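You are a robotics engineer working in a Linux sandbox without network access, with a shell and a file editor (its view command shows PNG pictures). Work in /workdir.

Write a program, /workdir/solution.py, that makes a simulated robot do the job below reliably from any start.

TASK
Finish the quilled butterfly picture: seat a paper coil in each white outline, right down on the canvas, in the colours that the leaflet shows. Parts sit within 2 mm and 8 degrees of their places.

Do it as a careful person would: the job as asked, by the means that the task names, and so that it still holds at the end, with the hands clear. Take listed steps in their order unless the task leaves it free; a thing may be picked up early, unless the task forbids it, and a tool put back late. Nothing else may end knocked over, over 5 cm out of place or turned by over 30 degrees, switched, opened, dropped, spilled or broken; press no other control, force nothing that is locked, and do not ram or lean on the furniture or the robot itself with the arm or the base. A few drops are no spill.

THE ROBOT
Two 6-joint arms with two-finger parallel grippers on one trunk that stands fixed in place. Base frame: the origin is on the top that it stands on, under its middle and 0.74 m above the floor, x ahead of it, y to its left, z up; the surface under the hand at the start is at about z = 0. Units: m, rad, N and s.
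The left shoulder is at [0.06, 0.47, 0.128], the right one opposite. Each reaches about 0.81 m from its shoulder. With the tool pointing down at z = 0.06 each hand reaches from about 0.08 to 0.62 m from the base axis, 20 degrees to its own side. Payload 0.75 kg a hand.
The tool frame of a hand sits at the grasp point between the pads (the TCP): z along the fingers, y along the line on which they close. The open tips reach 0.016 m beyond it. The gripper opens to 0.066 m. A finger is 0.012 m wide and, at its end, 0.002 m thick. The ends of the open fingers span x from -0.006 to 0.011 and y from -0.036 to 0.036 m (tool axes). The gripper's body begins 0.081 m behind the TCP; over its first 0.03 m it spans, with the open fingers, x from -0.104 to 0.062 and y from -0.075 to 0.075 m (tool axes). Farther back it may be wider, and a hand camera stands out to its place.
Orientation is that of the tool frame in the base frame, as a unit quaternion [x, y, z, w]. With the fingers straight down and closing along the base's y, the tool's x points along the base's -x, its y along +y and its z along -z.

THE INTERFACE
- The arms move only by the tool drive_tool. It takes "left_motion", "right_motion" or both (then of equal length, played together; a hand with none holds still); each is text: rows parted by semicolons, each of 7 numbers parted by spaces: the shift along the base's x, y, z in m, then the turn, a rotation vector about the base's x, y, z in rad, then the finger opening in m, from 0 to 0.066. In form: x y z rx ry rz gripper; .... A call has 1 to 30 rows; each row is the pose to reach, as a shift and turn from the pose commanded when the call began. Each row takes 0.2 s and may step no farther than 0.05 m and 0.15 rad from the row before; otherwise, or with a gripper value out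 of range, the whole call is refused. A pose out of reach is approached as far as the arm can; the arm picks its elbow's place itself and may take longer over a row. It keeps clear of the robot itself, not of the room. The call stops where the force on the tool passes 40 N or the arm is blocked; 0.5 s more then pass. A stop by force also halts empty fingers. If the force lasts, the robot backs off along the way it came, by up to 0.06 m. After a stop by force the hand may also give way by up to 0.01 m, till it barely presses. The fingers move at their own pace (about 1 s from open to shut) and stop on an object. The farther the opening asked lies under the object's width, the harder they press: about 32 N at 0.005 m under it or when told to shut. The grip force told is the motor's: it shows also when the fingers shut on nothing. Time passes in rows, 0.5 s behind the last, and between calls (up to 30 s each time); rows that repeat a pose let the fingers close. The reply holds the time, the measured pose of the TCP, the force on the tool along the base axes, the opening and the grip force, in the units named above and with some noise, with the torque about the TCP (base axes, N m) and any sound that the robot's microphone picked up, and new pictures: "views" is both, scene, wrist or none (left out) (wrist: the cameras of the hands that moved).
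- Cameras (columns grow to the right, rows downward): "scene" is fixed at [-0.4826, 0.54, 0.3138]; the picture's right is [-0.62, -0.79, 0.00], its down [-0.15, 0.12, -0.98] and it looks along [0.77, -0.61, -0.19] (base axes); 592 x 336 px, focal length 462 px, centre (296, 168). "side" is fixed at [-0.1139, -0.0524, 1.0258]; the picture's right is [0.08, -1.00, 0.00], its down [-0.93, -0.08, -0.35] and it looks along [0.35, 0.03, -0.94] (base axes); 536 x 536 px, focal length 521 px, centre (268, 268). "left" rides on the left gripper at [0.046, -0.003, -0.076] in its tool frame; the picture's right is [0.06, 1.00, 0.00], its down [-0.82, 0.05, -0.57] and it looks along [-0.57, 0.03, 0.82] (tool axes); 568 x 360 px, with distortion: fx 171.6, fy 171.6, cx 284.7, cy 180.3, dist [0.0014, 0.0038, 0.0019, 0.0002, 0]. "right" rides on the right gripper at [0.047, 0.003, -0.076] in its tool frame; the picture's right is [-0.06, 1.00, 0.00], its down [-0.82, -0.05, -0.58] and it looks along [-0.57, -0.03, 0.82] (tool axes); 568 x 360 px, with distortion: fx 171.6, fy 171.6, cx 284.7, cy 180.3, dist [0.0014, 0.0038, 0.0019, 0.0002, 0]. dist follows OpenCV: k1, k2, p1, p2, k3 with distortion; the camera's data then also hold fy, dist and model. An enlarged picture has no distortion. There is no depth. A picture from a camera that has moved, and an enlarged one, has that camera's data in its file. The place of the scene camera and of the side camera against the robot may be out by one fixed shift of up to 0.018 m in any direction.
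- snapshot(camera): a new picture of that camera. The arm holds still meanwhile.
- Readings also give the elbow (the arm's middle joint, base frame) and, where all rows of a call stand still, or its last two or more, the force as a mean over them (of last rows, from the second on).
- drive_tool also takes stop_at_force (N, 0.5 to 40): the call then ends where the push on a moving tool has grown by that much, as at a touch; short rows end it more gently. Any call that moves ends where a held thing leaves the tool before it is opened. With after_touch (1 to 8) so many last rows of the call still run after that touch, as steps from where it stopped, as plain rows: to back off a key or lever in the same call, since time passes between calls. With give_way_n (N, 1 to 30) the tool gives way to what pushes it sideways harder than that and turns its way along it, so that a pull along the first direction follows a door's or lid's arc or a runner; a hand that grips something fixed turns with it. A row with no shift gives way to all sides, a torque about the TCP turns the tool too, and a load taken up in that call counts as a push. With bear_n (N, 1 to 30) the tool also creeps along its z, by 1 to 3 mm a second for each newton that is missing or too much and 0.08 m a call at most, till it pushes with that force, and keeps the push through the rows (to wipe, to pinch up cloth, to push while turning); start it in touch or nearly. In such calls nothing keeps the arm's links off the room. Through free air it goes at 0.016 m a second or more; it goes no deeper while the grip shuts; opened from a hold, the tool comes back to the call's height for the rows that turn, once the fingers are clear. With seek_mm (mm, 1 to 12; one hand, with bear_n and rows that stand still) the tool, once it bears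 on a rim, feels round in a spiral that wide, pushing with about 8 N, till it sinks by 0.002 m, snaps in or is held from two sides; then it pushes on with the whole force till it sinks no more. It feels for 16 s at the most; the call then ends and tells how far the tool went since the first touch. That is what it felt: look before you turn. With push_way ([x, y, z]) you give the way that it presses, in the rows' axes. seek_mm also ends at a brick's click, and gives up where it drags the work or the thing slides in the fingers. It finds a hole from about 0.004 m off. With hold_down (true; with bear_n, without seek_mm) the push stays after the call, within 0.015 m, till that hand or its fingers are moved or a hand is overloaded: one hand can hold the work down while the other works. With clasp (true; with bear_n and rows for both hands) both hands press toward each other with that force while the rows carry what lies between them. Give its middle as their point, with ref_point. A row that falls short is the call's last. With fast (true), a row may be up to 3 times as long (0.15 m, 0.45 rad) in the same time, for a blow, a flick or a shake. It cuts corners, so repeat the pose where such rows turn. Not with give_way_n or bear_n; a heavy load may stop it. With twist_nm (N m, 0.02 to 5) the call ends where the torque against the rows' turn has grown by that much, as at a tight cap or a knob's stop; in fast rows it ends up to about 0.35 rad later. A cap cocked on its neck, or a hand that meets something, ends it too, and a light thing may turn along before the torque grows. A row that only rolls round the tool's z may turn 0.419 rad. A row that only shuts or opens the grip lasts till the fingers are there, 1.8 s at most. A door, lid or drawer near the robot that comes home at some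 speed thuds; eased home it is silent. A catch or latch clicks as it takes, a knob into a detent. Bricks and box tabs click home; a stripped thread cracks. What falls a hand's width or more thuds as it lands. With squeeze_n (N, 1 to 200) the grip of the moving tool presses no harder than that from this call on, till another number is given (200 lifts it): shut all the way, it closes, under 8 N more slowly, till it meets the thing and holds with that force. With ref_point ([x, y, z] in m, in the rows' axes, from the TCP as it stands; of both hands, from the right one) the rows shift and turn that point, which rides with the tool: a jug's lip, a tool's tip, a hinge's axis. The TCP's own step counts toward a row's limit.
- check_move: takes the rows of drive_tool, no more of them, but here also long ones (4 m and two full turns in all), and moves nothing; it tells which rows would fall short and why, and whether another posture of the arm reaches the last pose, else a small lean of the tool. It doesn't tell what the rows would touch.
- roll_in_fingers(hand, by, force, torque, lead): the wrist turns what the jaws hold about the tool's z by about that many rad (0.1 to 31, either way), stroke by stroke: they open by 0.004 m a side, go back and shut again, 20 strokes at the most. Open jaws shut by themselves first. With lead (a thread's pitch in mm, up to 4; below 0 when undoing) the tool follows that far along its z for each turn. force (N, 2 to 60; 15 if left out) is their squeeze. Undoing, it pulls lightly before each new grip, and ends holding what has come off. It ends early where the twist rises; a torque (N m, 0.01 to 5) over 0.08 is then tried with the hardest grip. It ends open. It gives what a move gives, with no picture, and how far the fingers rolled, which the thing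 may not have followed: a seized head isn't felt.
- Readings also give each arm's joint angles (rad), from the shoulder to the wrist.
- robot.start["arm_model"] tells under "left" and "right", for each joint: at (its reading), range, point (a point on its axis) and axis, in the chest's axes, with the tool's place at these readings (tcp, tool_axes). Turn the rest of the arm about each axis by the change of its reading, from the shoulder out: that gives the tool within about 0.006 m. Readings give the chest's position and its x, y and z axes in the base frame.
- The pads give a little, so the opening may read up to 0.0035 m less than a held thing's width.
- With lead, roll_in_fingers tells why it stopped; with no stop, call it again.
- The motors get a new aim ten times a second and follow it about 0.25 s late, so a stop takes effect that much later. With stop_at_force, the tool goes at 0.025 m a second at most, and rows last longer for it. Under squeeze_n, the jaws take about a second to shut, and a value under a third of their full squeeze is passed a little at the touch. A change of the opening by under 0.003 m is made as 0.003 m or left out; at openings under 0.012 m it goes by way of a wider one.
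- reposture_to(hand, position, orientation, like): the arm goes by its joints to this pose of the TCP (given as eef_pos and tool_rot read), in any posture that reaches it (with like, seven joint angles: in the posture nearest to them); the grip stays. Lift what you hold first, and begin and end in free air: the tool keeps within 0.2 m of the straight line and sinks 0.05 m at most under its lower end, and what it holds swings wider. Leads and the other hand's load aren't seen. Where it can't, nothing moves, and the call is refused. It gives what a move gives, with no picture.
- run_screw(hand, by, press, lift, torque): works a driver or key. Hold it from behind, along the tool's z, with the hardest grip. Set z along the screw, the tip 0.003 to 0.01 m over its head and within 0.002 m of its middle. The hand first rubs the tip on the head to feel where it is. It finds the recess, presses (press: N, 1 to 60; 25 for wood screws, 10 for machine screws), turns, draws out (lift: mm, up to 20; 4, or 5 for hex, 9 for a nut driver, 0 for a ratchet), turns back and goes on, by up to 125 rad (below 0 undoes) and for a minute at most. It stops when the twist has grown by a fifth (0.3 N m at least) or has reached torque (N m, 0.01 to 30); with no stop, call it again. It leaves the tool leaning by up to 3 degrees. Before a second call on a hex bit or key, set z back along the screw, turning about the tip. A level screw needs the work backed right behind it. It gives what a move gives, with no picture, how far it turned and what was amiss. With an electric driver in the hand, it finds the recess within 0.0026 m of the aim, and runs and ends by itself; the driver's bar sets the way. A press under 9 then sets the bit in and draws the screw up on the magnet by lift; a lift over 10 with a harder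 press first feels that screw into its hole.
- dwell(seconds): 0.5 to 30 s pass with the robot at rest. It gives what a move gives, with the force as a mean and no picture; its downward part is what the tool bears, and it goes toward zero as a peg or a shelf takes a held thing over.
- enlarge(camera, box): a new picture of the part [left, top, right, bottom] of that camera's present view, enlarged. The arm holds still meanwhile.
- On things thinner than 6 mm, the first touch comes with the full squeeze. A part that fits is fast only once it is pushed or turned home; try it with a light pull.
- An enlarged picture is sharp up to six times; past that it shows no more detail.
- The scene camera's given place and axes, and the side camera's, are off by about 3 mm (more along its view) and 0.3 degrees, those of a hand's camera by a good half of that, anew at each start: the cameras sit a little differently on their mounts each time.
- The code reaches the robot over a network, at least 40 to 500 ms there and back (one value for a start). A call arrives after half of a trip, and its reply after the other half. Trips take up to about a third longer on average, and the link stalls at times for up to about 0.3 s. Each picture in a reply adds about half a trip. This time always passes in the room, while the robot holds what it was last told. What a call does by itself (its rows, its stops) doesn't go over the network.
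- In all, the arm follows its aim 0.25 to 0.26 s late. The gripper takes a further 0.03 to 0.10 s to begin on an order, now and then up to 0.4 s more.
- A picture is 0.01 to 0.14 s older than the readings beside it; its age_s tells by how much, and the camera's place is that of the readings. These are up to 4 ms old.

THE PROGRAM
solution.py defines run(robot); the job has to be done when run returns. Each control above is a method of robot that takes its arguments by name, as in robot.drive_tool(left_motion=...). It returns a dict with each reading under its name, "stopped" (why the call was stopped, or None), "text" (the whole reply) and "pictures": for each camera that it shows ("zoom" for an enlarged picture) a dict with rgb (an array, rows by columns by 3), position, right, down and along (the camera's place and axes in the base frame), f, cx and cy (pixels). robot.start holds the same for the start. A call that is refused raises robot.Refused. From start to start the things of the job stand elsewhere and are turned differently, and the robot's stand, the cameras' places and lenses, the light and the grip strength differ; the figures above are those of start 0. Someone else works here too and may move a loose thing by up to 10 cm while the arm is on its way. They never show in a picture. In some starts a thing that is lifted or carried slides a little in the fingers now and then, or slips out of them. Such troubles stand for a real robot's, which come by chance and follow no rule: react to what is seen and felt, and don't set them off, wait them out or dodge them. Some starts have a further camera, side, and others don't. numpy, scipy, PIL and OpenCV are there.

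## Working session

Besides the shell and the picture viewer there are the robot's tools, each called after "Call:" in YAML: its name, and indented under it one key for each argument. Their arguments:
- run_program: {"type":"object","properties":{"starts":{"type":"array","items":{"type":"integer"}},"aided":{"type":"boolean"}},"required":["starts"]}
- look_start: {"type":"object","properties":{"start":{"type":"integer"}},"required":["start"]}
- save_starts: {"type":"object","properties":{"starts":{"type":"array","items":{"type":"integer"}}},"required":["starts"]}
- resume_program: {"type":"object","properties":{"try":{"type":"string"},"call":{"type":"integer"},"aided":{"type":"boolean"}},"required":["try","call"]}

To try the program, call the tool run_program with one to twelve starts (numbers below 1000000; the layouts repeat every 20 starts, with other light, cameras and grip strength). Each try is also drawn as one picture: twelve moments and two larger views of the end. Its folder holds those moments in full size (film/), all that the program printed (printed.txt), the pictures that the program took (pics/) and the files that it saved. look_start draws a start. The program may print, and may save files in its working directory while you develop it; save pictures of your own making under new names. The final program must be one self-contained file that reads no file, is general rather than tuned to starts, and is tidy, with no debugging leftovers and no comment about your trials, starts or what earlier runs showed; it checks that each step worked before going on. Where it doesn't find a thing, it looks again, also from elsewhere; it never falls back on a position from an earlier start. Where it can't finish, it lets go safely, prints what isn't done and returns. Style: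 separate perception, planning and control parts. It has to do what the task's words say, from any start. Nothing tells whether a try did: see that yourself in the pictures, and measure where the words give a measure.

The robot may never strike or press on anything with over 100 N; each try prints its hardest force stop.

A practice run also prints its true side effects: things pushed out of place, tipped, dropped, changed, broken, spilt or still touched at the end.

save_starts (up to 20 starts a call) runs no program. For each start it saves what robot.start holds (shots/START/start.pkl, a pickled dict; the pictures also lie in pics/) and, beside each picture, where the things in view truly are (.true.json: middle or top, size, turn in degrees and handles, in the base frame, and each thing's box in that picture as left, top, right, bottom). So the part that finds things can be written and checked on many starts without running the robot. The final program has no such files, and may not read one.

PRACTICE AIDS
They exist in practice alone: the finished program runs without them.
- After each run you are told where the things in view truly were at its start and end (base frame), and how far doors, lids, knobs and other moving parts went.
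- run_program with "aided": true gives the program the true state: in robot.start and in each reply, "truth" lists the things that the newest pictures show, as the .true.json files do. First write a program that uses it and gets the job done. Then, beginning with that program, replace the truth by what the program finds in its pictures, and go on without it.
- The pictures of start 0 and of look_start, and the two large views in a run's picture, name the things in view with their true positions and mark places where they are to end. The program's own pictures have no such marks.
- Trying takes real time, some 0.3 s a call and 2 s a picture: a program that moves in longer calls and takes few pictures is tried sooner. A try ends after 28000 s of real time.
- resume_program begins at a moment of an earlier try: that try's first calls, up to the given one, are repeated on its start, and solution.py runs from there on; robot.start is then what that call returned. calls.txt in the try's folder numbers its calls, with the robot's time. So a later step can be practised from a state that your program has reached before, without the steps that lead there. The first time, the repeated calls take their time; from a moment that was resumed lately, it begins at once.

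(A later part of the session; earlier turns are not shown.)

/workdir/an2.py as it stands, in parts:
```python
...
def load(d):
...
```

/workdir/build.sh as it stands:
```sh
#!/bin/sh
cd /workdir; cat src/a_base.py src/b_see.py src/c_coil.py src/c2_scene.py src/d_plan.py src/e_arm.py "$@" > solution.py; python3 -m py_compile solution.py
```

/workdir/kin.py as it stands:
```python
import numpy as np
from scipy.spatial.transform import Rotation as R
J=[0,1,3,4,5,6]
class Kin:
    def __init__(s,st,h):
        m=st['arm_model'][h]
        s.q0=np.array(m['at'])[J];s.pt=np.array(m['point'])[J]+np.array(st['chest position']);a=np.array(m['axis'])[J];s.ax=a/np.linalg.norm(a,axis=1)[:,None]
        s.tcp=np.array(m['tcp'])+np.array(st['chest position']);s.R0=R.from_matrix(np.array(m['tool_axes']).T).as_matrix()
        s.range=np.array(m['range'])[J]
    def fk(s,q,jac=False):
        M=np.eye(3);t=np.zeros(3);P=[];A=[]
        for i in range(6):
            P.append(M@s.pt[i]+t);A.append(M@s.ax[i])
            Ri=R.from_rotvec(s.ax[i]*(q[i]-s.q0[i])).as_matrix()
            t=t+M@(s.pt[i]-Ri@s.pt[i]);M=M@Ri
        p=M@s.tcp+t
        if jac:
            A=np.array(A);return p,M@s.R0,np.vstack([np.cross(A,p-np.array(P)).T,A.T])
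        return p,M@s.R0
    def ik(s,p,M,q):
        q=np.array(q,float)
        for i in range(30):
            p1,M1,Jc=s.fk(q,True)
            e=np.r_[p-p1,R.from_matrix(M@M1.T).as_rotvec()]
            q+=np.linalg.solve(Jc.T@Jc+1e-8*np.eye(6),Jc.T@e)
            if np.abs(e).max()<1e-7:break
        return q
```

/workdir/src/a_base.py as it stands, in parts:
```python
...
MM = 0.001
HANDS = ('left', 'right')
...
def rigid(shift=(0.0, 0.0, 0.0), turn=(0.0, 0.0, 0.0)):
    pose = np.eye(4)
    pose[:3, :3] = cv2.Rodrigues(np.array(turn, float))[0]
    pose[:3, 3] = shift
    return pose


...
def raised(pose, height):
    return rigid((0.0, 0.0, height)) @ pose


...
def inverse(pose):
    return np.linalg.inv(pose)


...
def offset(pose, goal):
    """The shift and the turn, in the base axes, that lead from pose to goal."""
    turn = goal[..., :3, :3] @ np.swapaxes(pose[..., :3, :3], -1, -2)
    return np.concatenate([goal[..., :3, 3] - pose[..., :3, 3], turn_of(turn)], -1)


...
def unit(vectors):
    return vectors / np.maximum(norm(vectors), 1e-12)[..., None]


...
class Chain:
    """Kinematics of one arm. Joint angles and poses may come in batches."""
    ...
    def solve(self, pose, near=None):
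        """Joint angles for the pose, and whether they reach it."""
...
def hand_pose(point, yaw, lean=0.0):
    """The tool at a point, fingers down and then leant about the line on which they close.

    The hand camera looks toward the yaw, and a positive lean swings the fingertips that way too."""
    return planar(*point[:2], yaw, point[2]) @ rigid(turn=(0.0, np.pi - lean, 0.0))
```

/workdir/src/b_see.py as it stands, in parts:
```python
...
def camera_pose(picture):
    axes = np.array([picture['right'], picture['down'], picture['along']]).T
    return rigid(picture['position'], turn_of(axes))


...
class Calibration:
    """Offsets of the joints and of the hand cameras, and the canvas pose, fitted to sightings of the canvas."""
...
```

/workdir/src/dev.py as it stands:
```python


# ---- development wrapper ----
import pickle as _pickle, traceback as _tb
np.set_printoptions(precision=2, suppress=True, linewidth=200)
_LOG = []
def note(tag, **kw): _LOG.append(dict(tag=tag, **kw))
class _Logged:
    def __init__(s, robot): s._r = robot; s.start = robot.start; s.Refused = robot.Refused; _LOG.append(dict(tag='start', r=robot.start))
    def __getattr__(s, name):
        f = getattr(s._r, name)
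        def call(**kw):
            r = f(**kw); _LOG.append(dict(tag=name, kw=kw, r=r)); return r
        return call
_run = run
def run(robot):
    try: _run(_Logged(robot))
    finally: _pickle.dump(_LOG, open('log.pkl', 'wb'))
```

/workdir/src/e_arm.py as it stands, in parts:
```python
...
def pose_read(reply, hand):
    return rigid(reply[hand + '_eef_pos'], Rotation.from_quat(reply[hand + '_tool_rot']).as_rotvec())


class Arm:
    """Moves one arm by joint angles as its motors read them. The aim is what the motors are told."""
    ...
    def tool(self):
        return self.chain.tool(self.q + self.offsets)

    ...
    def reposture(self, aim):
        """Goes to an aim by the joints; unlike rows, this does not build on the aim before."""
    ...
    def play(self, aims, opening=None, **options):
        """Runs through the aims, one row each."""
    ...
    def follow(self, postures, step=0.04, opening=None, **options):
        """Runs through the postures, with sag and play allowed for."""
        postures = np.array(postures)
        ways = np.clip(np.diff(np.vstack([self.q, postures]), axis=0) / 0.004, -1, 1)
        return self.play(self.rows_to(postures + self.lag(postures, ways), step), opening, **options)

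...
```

View /workdir/v/m.png

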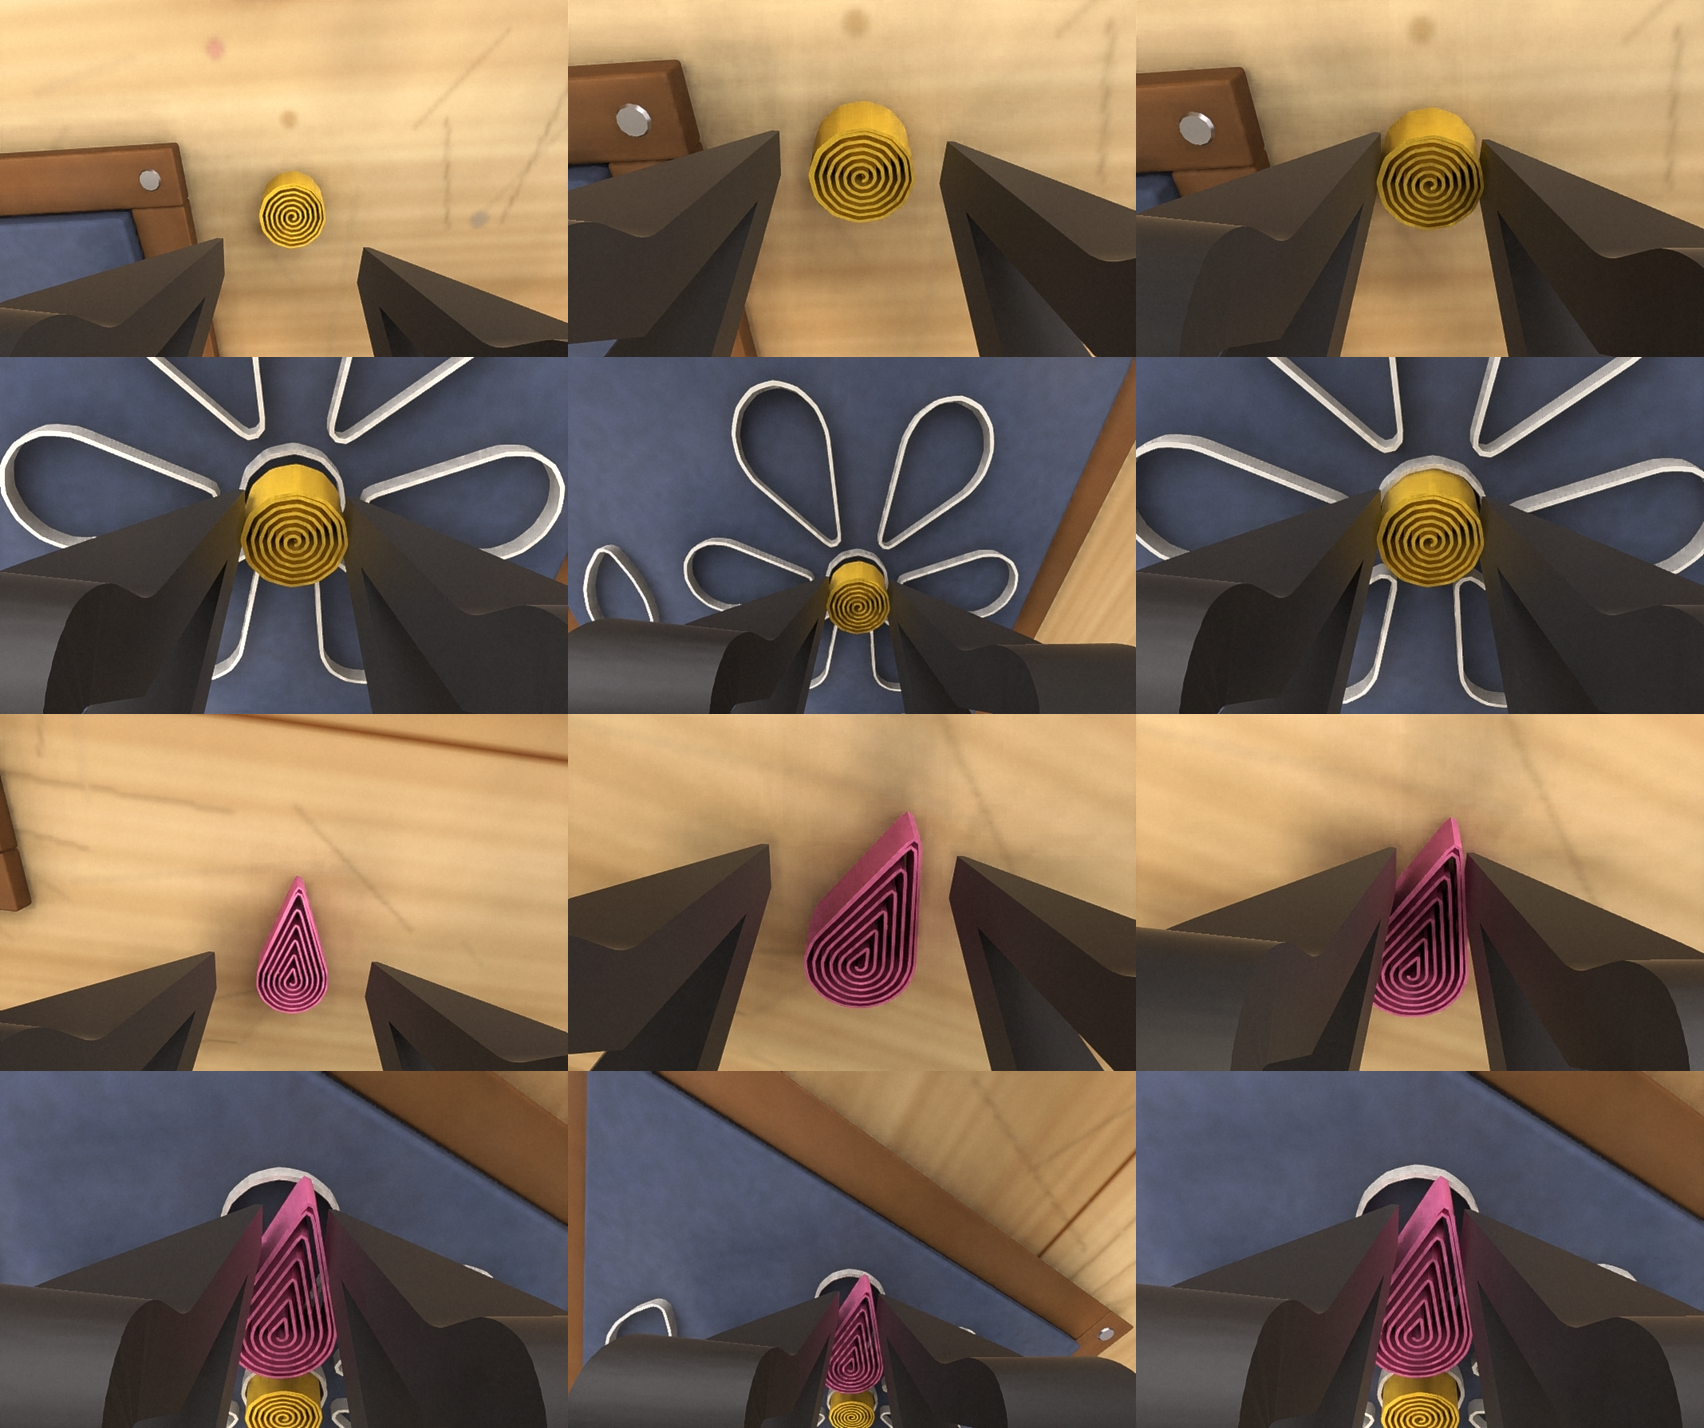

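```bash
cd /workdir && ls runs; for r in runs/00[4-9]*; do echo == $r; wc -l $r/calls.txt; head -c 2500 $r/printed.txt | cut -c1-170; done; cat an4.py an5.py
```

```text
002_start0
003_start0
004_start0
004_start10
004_start19
005_start0
005_start3
006_start0
007_start0
008_start0
009_start0
010_start0
011_start0
012_start0
013_start11
014_start3
== runs/004_start0
98 runs/004_start0/calls.txt
== runs/004_start10
98 runs/004_start10/calls.txt
== runs/004_start19
98 runs/004_start19/calls.txt
== runs/005_start0
217 runs/005_start0/calls.txt
== runs/005_start3
217 runs/005_start3/calls.txt
== runs/006_start0
189 runs/006_start0/calls.txt
{'stopped': None, 'text': 'left hand would fall short: row 2, 3 (row 2: the arm is stretched; short by 0.469 m and 0.0 rad; no clear posture reaches the last pose from he
{'stopped': None, 'text': 'every row is in reach', 'every row is in reach': '', 'pictures': {}}
time: 2.0
left_eef_pos: [0.221, 0.2986, 0.2162]
left_tool_rot: [0.0, 1.0, 0.008, -0.006]
left_force: [4.3, -5.5, 4.4]
left_ft_torque: [0.18, 0.12, 0.05]
left_finger_gap: 0.0659
left_grip_force: 0.1
left_joint angles: [0.819, -0.394, 0.0, 2.005, 0.0, 1.552, 0.817]
left_elbow: [0.0191, 0.5139, 0.428]
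right_eef_pos: [0.3325, -0.1221, 0.2544]
right_tool_rot: [-0.001, 1.0, -0.004, -0.003]
right_force: [2.3, 3.0, 2.7]
right_ft_torque: [-0.14, 0.12, -0.01]
right_finger_gap: 0.0659
right_grip_force: 0.0
right_joint angles: [0.906, 0.316, 0.0, 1.056, 0.0, 1.782, 0.904]
right_elbow: [0.152, -0.3522, 0.395]
chest position: [0.0, 0.0, 0.1281]
chest axes: [[1.0, 0.0, 0.0], [0.0, 1.0, 0.0], [0.0, 0.0, 1.0]]
time: 3.9
left_eef_pos: [0.2206, 0.2993, 0.2157]
left_tool_rot: [0.0, 1.0, 0.008, -0.007]
left_force: [3.3, -4.4, 3.4]
left_ft_torque: [0.17, 0.1, 0.01]
left_finger_gap: 0.0659
left_grip_force: 0.1
left_joint angles: [0.817, -0.396, 0.0, 2.009, 0.0, 1.552, 0.815]
left_elbow: [0.018, 0.515, 0.4279]
right_eef_pos: [0.2215, -0.2983, 0.2155]
right_tool_rot: [-0.001, 1.0, -0.008, -0.008]
right_force: [4.6, 5.7, 4.2]
right_ft_torque: [-0.19, 0.11, 0.0]
right_finger_gap: 0.0659
right_grip_force: 0.1
right_joint angles: [0.815, -0.393, 0.0, 2.005, 0.0, 1.55, 0.813]
right_elbow: [0.0189, -0.5131, 0.428]
chest position: [0.0, 0.0, 0.1281]
chest axes: [[1.0, 0.0, 0.0], [0.0, 1.0, 0.0], [0.0, 0.0, 1.0]]
== runs/007_start0
323 runs/007_start0/calls.txt
== runs/008_start0
147 runs/008_start0/calls.txt
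== runs/009_start0
56 runs/009_start0/calls.txt
import pickle,sys,numpy as np,glob
from kin import *;from plot import plot;from mont import mont
L=pickle.load(open(sys.argv[1]+'/log.pkl','rb'));h='left';K=Kin(L[0]['r'],h);ims=[]
for tag in 'A4 A3 B4 B3 C4 C3'.split():
    j=int(tag[1]);E=[e for e in L if e['tag']==tag]
    if not E: continue
    P=np.array([e['r'][h+'_eef_pos'] for e in E]);C=np.array([e['qc'] for e in E]);n=np.arange(len(E))
    Jc=K.fk(C[0],True)[2][:3,j];l=np.linalg.norm(Jc);a=Jc/l;b=np.cross(a,[0,0,1] if j in(0,3,4) else [1,0,0]);b/=np.linalg.norm(b);c=np.cross(a,b)
    D=(P-P[0])*1e3;Q=np.array([e['r'][h+'_joint angles'] for e in E])[:,J];print(tag,np.diff([e['r']['time'] for e in E]).mean())
    ims.append(plot([(n,D@a),(n,D@b),(n,D@c),(n,np.clip((C[:,j]-C[0,j])*l*1e3,-8,8))],f'{tag} along, other, other, cmd',W=390,H=280))
    ims.append(plot([(n,(Q[:,k]-Q[0,k])*1e3) for k in range(6)],f'{tag} joints r g b o m c',W=390,H=280))
mont(ims,'v/a.png',4)
import pickle,sys,numpy as np,glob
from kin import *;from plot import plot;from mont import mont
L=pickle.load(open(sys.argv[1]+'/log.pkl','rb'));h='left';K=Kin(L[0]['r'],h);ims=[]
for tag,j in(('j0',0),('j4',4),('j3',3),('j1',1)):
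    E=[e for e in L if e['tag']==tag];C=np.array([e['qc'] for e in E]);n=np.arange(len(E))
    Q=np.array([e['r'][h+'_joint angles'] for e in E])[:,J]
    F=np.array([e['r'][h+'_force'] for e in E]);T=np.array([e['r'][h+'_ft_torque'] for e in E])
    ims.append(plot([(n,(Q[:,k]-Q[0,k])*1e3) for k in range(6)],f'{tag} joints r g b o m c',W=520,H=300))
    ims.append(plot([(n,F[:,k]) for k in range(3)],f'{tag} force',W=520,H=300))
    ims.append(plot([(n,T[:,k]) for k in range(3)],f'{tag} torque',W=520,H=300))
mont(ims,'v/a.png',3)
```

```bash
cd /workdir && cat > src/x4.py <<'E'

U=np.array([1e3,1e3,1e3,57.3,57.3,57.3])
def run(robot):
    st=robot.start
    cal=Calibration({h:Chain(st,h) for h in HANDS},{h:inverse(pose_read(st,h))@camera_pose(st['pictures'][h]) for h in HANDS})
    arms={h:Arm(robot,h,cal) for h in HANDS}
    arms['right'].reposture(arms['right'].chain.solve(hand_pose(np.array([.24,-.35,.2]),0))[0])
    a=arms['left'];P=hand_pose(np.array([.28,.06,.09]),-.3);q=a.chain.solve(P)[0];a.reposture(q)
    up=lambda z:a.chain.solve(raised(P,z*MM),q)[0]
    one=np.ones(6)*1e-3
    pats={
     'z12':[up(z) for z in(12,12,8,4,0)],
     'z4':[up(z) for z in(4,4,2,0)],
     'z2':[up(z) for z in(2,2,1,0)],
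     'z12slow':[up(z) for z in(12,12,10,8,7,6,5,4,3,2,1,0)],
     'z12hold':[up(z) for z in(12,12,8,4,0,0,0,0,0,0)],
     'z12jump':[up(z) for z in(12,12,0)],
     'dither':[q+one*s*k*[.5,1,1,1,1,1] for k in(20,14,10,7,5,3) for s in(1,1,-1,-1)]+[q],
     'all10':[q+one*k*[.5,-1,1,1,1,1] for k in(15,15,10,5,0)],
     'all10jump':[q+one*k*[.5,-1,1,1,1,1] for k in(15,15,0)],
     'all30jump':[q+one*k*[.5,-1,1,1,1,1] for k in(40,40,0)],
     'j1':[q+one*k*np.array([0,-1,0,0,0,0]) for k in(10,0)],
    }
    for name,rows in pats.items():
        D=[];E=[]
        for i in range(9):
            a.play(rows);D.append(a.q-q);E.append(offset(P,a.tool))
        D=np.array(D)*1e3;E=np.array(E)*U
        print(name,'mean',D[1:].mean(0),'sd',D[1:].std(0),'xyz sd',E[1:].std(0))
        note('pat',name=name,D=D,E=E)
    D=[];E=[]
    for i in range(9):
        a.reposture(up(12));a.reposture(q);D.append(a.q-q);E.append(offset(P,a.tool))
    D=np.array(D)*1e3;E=np.array(E)*U
    print('repost','mean',D[1:].mean(0),'sd',D[1:].std(0),'xyz sd',E[1:].std(0));note('pat',name='repost',D=D,E=E)
E
./build.sh src/x4.py src/dev.py
```

```text
(no output)
```

Call:
run_program:
  starts: [3,0]

```text
start 3: the program ran to its end; ended at 211 s after 119 calls; force stops 0; side effects: none; picture: runs/015_start3/film.png
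truly, at the start (base frame, m): round coil middle [0.183, 0.195, 0.008], turned -7.0 degrees; petal coil middle [0.402, 0.251, 0.008], turned 3.0 degrees; petal coil middle [0.296, 0.334, 0.008], turned -133.0 degrees; petal coil middle [0.25, -0.192, 0.008], turned 91.0 degrees; petal coil middle [0.098, 0.188, 0.008], turned 58.0 degrees; petal coil middle [0.198, -0.271, 0.008], turned -69.0 degrees; petal coil middle [0.482, 0.113, 0.008], turned 85.0 degrees; leaf coil middle [0.47, -0.23, 0.008], turned -143.0 degrees; leaf coil middle [0.403, -0.388, 0.008], turned 130.0 degrees; wing coil middle [0.367, -0.172, 0.008], turned 161.0 degrees; wing coil middle [0.099, -0.22, 0.008], turned 34.0 degrees; outlined canvas middle [0.28, 0.02, 0.011], turned -90.0 degrees; leaflet middle [0.621, -0.04, 0.133], turned -90.0 degrees; dye tub middle [0.71, 0.32, 0.027], turned -105.0 degrees
truly, at the end (base frame, m): round coil middle [0.183, 0.195, 0.008], turned -7.0 degrees; petal coil middle [0.402, 0.251, 0.008], turned 3.0 degrees; petal coil middle [0.296, 0.334, 0.008], turned -133.0 degrees; petal coil middle [0.25, -0.192, 0.008], turned 91.0 degrees; petal coil middle [0.098, 0.188, 0.008], turned 58.0 degrees; petal coil middle [0.198, -0.271, 0.008], turned -69.0 degrees; petal coil middle [0.482, 0.113, 0.008], turned 85.0 degrees; leaf coil middle [0.47, -0.23, 0.008], turned -143.0 degrees; leaf coil middle [0.403, -0.388, 0.008], turned 130.0 degrees; wing coil middle [0.367, -0.172, 0.008], turned 161.0 degrees; wing coil middle [0.099, -0.22, 0.008], turned 34.0 degrees; outlined canvas middle [0.28, 0.02, 0.011], turned -90.0 degrees; leaflet middle [0.621, -0.04, 0.133], turned -90.0 degrees
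z12 mean [ 0.58  6.68 -3.54 -0.68  6.06 -2.51] sd [1.17 1.12 1.64 0.58 1.18 1.29] xyz sd [0.53 0.39 0.55 0.1  0.05 0.01]
z4 mean [ 1.2   9.45  1.37 -0.97  3.78 -0.05] sd [0.34 0.84 0.96 0.97 0.88 1.33] xyz sd [0.13 0.25 0.57 0.09 0.01 0.05]
z2 mean [ 1.17 11.26  3.34 -1.69  2.6   0.63] sd [0.21 0.89 0.99 0.53 1.12 0.36] xyz sd [0.09 0.13 0.34 0.06 0.05 0.  ]
z12slow mean [ 1.2  12.46 -1.87 -1.76  5.01 -1.38] sd [0.37 0.22 1.59 0.54 0.9  0.41] xyz sd [0.18 0.28 0.38 0.05 0.01 0.01]
z12hold mean [ 1.18 13.32 -0.94 -1.97  4.33 -1.45] sd [0.28 0.51 2.81 0.9  1.93 0.57] xyz sd [0.26 0.5  0.74 0.1  0.04 0.01]
z12jump mean [ 0.86 13.87 -2.26 -2.01  5.99  0.16] sd [0.29 0.44 2.13 0.56 1.44 0.95] xyz sd [0.21 0.49 0.69 0.09 0.07 0.04]
dither mean [-0.51 21.53  5.78 -0.47 -0.46 -0.96] sd [1.56 1.68 3.52 2.46 1.98 2.55] xyz sd [0.46 0.94 0.77 0.09 0.16 0.05]
all10 mean [ 1.51 17.1  14.31  4.99  2.71 -0.06] sd [1.36 0.99 1.29 1.17 1.91 1.88] xyz sd [0.55 0.59 0.55 0.12 0.09 0.06]
all10jump mean [ 3.   16.18  9.12  4.14  7.54  3.9 ] sd [1.62 0.61 4.13 2.38 3.87 3.78] xyz sd [0.38 0.83 0.95 0.12 0.15 0.12]
all30jump mean [ 2.39  6.04 15.9   4.91  3.99  2.6 ] sd [1.41 1.9  3.24 1.44 2.8  2.28] xyz sd [0.55 0.6  0.73 0.09 0.12 0.1 ]
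j1 mean [0.89 7.03 8.71 2.07 0.41 0.22] sd [0.69 0.57 1.64 1.41 1.08 0.93] xyz sd [0.55 0.32 0.39 0.09 0.08 0.06]
repost mean [ 0.4   9.1  -3.49 -1.08  5.8   0.66] sd [0.26 0.71 1.54 0.41 1.14 1.2 ] xyz sd [0.08 0.21 0.27 0.04 0.01 0.06]

start 0: the program ran to its end; ended at 223 s after 119 calls; force stops 0; side effects: none; picture: runs/015_start0/film.png
truly, at the start (base frame, m): round coil middle [0.237, 0.167, 0.008], turned 118.0 degrees; petal coil middle [0.256, 0.286, 0.008], turned 100.0 degrees; petal coil middle [0.184, 0.288, 0.008], turned -119.0 degrees; petal coil middle [0.047, -0.233, 0.008], turned -14.0 degrees; petal coil middle [0.186, 0.165, 0.008], turned 78.0 degrees; petal coil middle [0.206, -0.303, 0.008], turned 108.0 degrees; petal coil middle [0.246, 0.226, 0.008], turned 13.0 degrees; leaf coil middle [0.321, -0.228, 0.008], turned 139.0 degrees; leaf coil middle [0.421, -0.365, 0.008], turned -98.0 degrees; wing coil middle [0.148, -0.245, 0.008], turned 134.0 degrees; wing coil middle [0.135, -0.35, 0.008], turned 63.0 degrees; leaflet middle [0.531, -0.031, 0.133], turned -86.0 degrees; outlined canvas middle [0.23, -0.03, 0.011], turned -90.0 degrees; dye tub middle [0.66, 0.27, 0.027], turned -105.0 degrees
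truly, at the end (base frame, m): round coil middle [0.237, 0.167, 0.008], turned 118.0 degrees; petal coil middle [0.256, 0.286, 0.008], turned 100.0 degrees; petal coil middle [0.184, 0.288, 0.008], turned -119.0 degrees; petal coil middle [0.047, -0.233, 0.008], turned -14.0 degrees; petal coil middle [0.186, 0.165, 0.008], turned 78.0 degrees; petal coil middle [0.206, -0.303, 0.008], turned 108.0 degrees; petal coil middle [0.246, 0.226, 0.008], turned 13.0 degrees; leaf coil middle [0.321, -0.228, 0.008], turned 139.0 degrees; leaf coil middle [0.421, -0.365, 0.008], turned -98.0 degrees; wing coil middle [0.148, -0.245, 0.008], turned 134.0 degrees; wing coil middle [0.135, -0.35, 0.008], turned 63.0 degrees; outlined canvas middle [0.23, -0.03, 0.011], turned -90.0 degrees; leaflet middle [0.531, -0.031, 0.133], turned -86.0 degrees; varnish tub middle [0.63, -0.49, 0.04], turned -90.0 degrees; dye tub middle [0.66, 0.27, 0.027], turned -105.0 degrees; ribbon reel middle [0.575, -0.59, 0.011], turned -90.0 degrees
z12 mean [-0.    9.49 -7.09 -1.07 10.25  2.23] sd [0.15 1.03 1.07 0.2  1.28 0.98] xyz sd [0.13 0.1  0.6  0.06 0.05 0.06]
z4 mean [ 0.39 11.78 -1.16 -1.42  8.33  1.74] sd [0.28 0.99 0.63 0.41 0.75 0.39] xyz sd [0.13 0.17 0.41 0.06 0.03 0.  ]
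z2 mean [ 0.87 13.85  0.48 -1.2   7.27  2.16] sd [0.16 0.48 0.59 0.   0.88 0.16] xyz sd [0.07 0.08 0.32 0.   0.   0.  ]
z12slow mean [ 1.08 14.01 -3.24 -1.2   7.08  2.37] sd [0.39 0.38 1.73 0.65 1.71 0.57] xyz sd [0.17 0.22 0.41 0.06 0.04 0.  ]
z12hold mean [ 0.79 15.2  -5.45 -1.21  8.1   2.08] sd [0.25 0.51 1.62 0.65 1.66 0.43] xyz sd [0.13 0.2  0.36 0.06 0.04 0.  ]
z12jump mean [ 0.71 15.5  -3.34 -0.64  8.28  1.34] sd [0.26 0.42 1.75 0.69 2.11 0.62] xyz sd [0.08 0.14 0.38 0.06 0.04 0.05]
dither mean [ 0.07 21.91  5.12 -0.55 -0.89  0.14] sd [0.68 1.72 2.89 2.03 2.66 1.19] xyz sd [0.74 0.46 0.78 0.09 0.14 0.1 ]
all10 mean [ 1.65 18.39 13.7   4.61  5.5   1.69] sd [0.83 0.53 2.05 1.35 4.36 0.86] xyz sd [0.39 0.58 0.4  0.18 0.12 0.05]
all10jump mean [ 2.07 17.06 11.76  3.76  6.56  3.6 ] sd [1.37 0.74 1.68 2.71 2.85 2.3 ] xyz sd [0.32 0.3  0.34 0.15 0.11 0.07]
all30jump mean [ 1.95  5.61 15.99  5.09  6.63  3.84] sd [0.9  2.01 3.75 0.95 4.41 1.73] xyz sd [0.45 0.32 0.59 0.11 0.07 0.07]
j1 mean [-0.08  9.52  6.73  2.79 -0.21  0.03] sd [0.48 0.36 0.83 0.62 2.21 0.61] xyz sd [0.28 0.23 0.2  0.09 0.06 0.  ]
repost mean [-0.77 10.97 -5.47  3.19  8.35 -0.75] sd [0.48 0.44 0.93 0.97 0.81 0.73] xyz sd [0.19 0.16 0.43 0.06 0.05 0.  ]
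```

```bash
cd /workdir && python3 - <<'E'
import pickle,numpy as np
np.set_printoptions(precision=2,suppress=True,linewidth=200)
L=pickle.load(open('runs/015_start0/log.pkl','rb'))
for e in L:
    if e['tag']=='pat' and e['name'] in('z12','z2','z12slow','z12hold','all10jump','j1','repost'):
        print(e['name']);print(np.c_[e['D'],e['E']])
E
```

```text
z12
[[-0.86  8.27 -7.46 -1.23 10.79  2.41  0.4   0.6  -1.7   0.62  0.25  0.17]
 [-0.28  8.54 -7.9  -1.22 10.96  2.99  0.2   0.4  -1.7   0.62  0.25  0.17]
 [-0.18  8.53 -8.93 -1.22 12.    3.09  0.2   0.3  -1.4   0.62  0.25  0.17]
 [ 0.1   8.53 -6.84 -1.22  9.91  3.36 -0.    0.4  -2.    0.62  0.25  0.17]
 [ 0.1   8.73 -6.47 -1.22  9.34  3.36 -0.    0.4  -2.2   0.62  0.25  0.17]
 [-0.09 10.86 -6.43 -0.81  9.97  1.09 -0.1   0.6  -3.2   0.75  0.35  0.05]
 [ 0.1   9.33 -5.36 -1.23  7.63  1.39 -0.    0.4  -2.8   0.62  0.25  0.05]
 [ 0.1  10.4  -6.72 -0.81 10.72  1.28 -0.2   0.6  -2.9   0.75  0.35  0.05]
 [ 0.12 11.03 -8.11 -0.81 11.47  1.29 -0.1   0.4  -2.8   0.75  0.35  0.05]]
z2
[[ 0.46 13.23 -0.77 -1.21  9.14  1.75 -1.    1.9  -5.9   1.12  0.53  0.05]
 [ 0.65 13.17 -0.34 -1.2   8.76  1.94 -1.1   1.9  -6.    1.12  0.53  0.05]
 [ 0.65 13.38  0.02 -1.2   8.19  1.94 -1.1   1.9  -6.2   1.12  0.53  0.05]
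 [ 0.84 13.44  0.63 -1.2   7.53  2.13 -1.2   1.9  -6.4   1.12  0.53  0.05]
 [ 0.84 13.54  0.81 -1.2   7.25  2.13 -1.2   1.9  -6.5   1.12  0.53  0.05]
 [ 0.85 14.38 -0.21 -1.2   7.43  2.14 -1.1   1.7  -6.6   1.12  0.53  0.05]
 [ 1.04 14.44  0.4  -1.19  6.76  2.33 -1.2   1.7  -6.8   1.12  0.53  0.05]
 [ 0.94 14.25  1.05 -1.2   6.3   2.23 -1.2   1.8  -6.9   1.12  0.53  0.05]
 [ 1.13 14.2   1.48 -1.19  5.92  2.42 -1.3   1.8  -7.    1.12  0.53  0.05]]
z12slow
[[ 0.86 13.61 -2.16 -0.38  5.75  1.91 -0.8   0.8  -5.7   0.88  0.45  0.05]
 [ 1.66 13.54 -3.1  -2.03  5.57  3.19 -0.7   0.5  -5.4   0.86  0.33  0.05]
 [ 1.44 13.49 -1.94 -1.61  7.25  2.85 -1.    1.1  -5.7   0.99  0.43  0.05]
 [ 0.76 13.63 -1.15 -0.38  4.71  1.81 -0.8   0.9  -6.    0.88  0.45  0.05]
 [ 0.77 14.06 -2.89 -0.38  6.03  1.82 -0.7   0.7  -5.7   0.88  0.45  0.05]
 [ 1.17 14.4  -2.39 -1.62  6.78  2.58 -0.8   1.   -6.    0.99  0.43  0.05]
 [ 1.09 14.55 -6.12 -1.62 10.37  2.5  -0.6   0.7  -5.    0.99  0.43  0.05]
 [ 1.36 14.14 -2.31 -1.61  6.97  2.77 -0.9   1.   -5.9   0.99  0.43  0.05]
 [ 0.41 14.28 -6.05 -0.38  8.97  1.46 -0.4   0.5  -4.9   0.88  0.45  0.05]]
z12hold
[[ 0.99 15.19 -4.03 -1.62  7.63  2.4  -0.6   0.8  -5.9   0.99  0.43  0.05]
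 [ 1.01 15.41 -6.13 -1.62  9.52  2.41 -0.5   0.6  -5.4   0.99  0.43  0.05]
 [ 0.8  14.93 -5.   -1.62  8.87  2.21 -0.5   0.8  -5.5   0.99  0.43  0.05]
 [ 1.21 14.52 -6.45 -2.04  7.93  2.74 -0.3   0.2  -4.9   0.86  0.33  0.05]
 [ 0.9  15.43 -5.12 -1.62  8.48  2.32 -0.5   0.7  -5.7   0.99  0.43  0.05]
 [ 0.41 15.1  -4.6  -0.38  6.7   1.46 -0.4   0.5  -5.7   0.88  0.45  0.05]
 [ 0.83 16.2  -7.78 -1.62 10.37  2.24 -0.3   0.4  -5.3   0.99  0.43  0.05]
 [ 0.42 15.43 -6.53 -0.38  8.3   1.47 -0.3   0.3  -5.3   0.88  0.45  0.05]
 [ 0.77 14.58 -1.99 -0.38  4.61  1.82 -0.7   0.7  -6.2   0.88  0.45  0.05]]
all10jump
[[  1.72  16.99  14.35   5.12   2.24   1.1   -4.1    3.9  -11.9    1.56   1.15   0.05]
 [  2.03  18.36  11.39   5.13   3.83   1.42  -4.     3.4  -11.7    1.56   1.15   0.05]
 [  3.79  17.26  10.86   1.46  10.27   4.29  -4.6    4.3  -11.     1.9    1.1    0.05]
 [  1.13  17.1   10.01   5.55   9.26   2.39  -4.     4.1  -10.7    1.7    1.25   0.17]
 [  0.14  16.09  14.74   6.35   1.16   1.13  -3.6    4.   -11.6    1.45   1.17   0.17]
 [  4.1   16.71  13.44  -1.84   5.85   7.57  -4.1    4.4  -11.5    1.87   0.88   0.17]
 [  2.76  15.98  13.22   3.95   5.97   4.49  -4.5    4.1  -11.1    1.68   1.14   0.17]
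 [  0.36  17.7   10.06   6.77   7.03   1.25  -3.7    3.8  -11.     1.58   1.27   0.17]
 [  2.21  17.3   10.39   2.72   9.09   6.3   -4.     4.2  -10.9    1.79   1.12   0.28]]
j1
[[ 0.7   8.64  7.39  2.97  3.56  0.76 -2.3   2.4  -6.1   0.91  0.67  0.05]
 [ 0.71  9.27  6.01  2.96  4.31  0.78 -2.2   2.2  -6.    0.91  0.67  0.05]
 [ 0.45  9.75  5.54  2.54  1.5   0.63 -1.7   1.7  -6.1   0.78  0.58  0.05]
 [ 0.17  9.5   6.27  2.12 -1.77  0.47 -1.3   1.4  -6.2   0.65  0.48  0.05]
 [-0.73  9.19  7.49  3.77 -1.48 -0.92 -1.4   1.8  -6.4   0.67  0.59  0.05]
 [-0.73  9.19  7.49  3.77 -1.48 -0.92 -1.4   1.8  -6.4   0.67  0.59  0.05]
 [-0.23  9.61  7.16  2.53  0.02 -0.05 -1.5   2.   -6.5   0.78  0.58  0.05]
 [-0.22 10.35  5.97  2.53  0.48 -0.03 -1.4   1.8  -6.5   0.78  0.58  0.05]
 [-0.03  9.34  7.93  2.11 -3.27  0.27 -1.3   1.6  -6.6   0.65  0.48  0.05]]
repost
[[-1.72 10.85 -5.01  5.01  7.77 -0.25 -0.4   0.4  -3.6   0.56  0.61  0.17]
 [-0.73 11.45 -4.94  3.76  8.69 -0.88 -0.7   0.5  -3.9   0.67  0.59  0.05]
 [ 0.07 11.07 -6.43  2.1   9.35  0.4  -0.6   0.2  -3.3   0.65  0.48  0.05]
 [-1.52 10.18 -5.67  5.    9.09 -2.02 -0.5   0.4  -3.1   0.56  0.61  0.05]
 [-0.32 11.36 -4.46  2.1   7.09  0.01 -0.5   0.4  -4.    0.65  0.48  0.05]
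 [-0.84 11.37 -4.11  3.76  7.94 -0.98 -0.7   0.6  -4.1   0.67  0.59  0.05]
 [-0.51 11.11 -5.45  2.1   8.33 -0.18 -0.4   0.4  -3.6   0.65  0.48  0.05]
 [-1.2  10.74 -5.56  3.34  7.21 -1.23 -0.2   0.2  -3.4   0.54  0.5   0.05]
 [-1.1  10.42 -7.13  3.34  9.1  -1.12 -0.2   0.1  -2.8   0.54  0.5   0.05]]
```

```bash
cd /workdir && cat > src/x5.py <<'E'

U=np.array([1e3,1e3,1e3,57.3,57.3,57.3])
def run(robot):
    st=robot.start;rng=np.random.default_rng(1)
    cal=Calibration({h:Chain(st,h) for h in HANDS},{h:inverse(pose_read(st,h))@camera_pose(st['pictures'][h]) for h in HANDS})
    arms={h:Arm(robot,h,cal) for h in HANDS}
    arms['right'].reposture(arms['right'].chain.solve(hand_pose(np.array([.24,-.4,.2]),0))[0])
    a=arms['left'];a.reposture(a.chain.solve(hand_pose(np.array([.28,.1,.15]),0))[0])
    def shifted(ds):
        T=a.chain.tool(a.aim);return [a.chain.solve(rigid(d)@T,a.aim)[0] for d in ds]
    Z=np.array([0,0,1e-3])
    for xy,yaw in(((.28,.06),-.3),((.2,.16),1.2),((.36,0.0),-2.),((.25,-.04),.5)):
      for name in('z4','z2','side','none','z4g'):
        P=hand_pose(np.r_[np.array(xy)+rng.normal(0,.01,2),.09],yaw+rng.normal(0,.3));q=a.chain.solve(P)[0]
        a.follow([a.chain.solve(raised(P,z),q)[0] for z in(.04,.02,.01,.005,0)]);note('move',h='left',aim=a.aim,q=a.q,goal=q)
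        r=unit(np.r_[P[:2,3]-a.chain.shoulder[:2],0]);t=np.cross([0,0,1],r);out=[]
        for i in range(6):
            e=offset(a.tool,P)[:3];out.append((e@r*1e3,e@t*1e3,e[2]*1e3))
            if i==5: break
            c=e*(.7 if name=='z4g' and i else 1);c[2]*=.7
            rows={'z4':[4*Z,4*Z,2*Z,0*Z],'z4g':[4*Z,4*Z,2*Z,0*Z],'z2':[2*Z,2*Z,Z,0*Z],'side':[4*Z-t*.002,4*Z-t*.002,2*Z-t*.001,0*Z],'none':[0*Z,0*Z]}[name]
            a.play(shifted([c+d for d in rows]))
        p=a.tool[:3,3];a.play(shifted([-1.5*Z,-3*Z]));d=(a.tool[:3,3]-p)*1e3
        print('%5s'%name,' | '.join('%5.2f %5.2f %5.2f'%o for o in out),' down %5.2f %5.2f %5.2f'%(d@r,d@t,d[2]))
E
./build.sh src/x5.py src/dev.py
```

```text
(no output)
```

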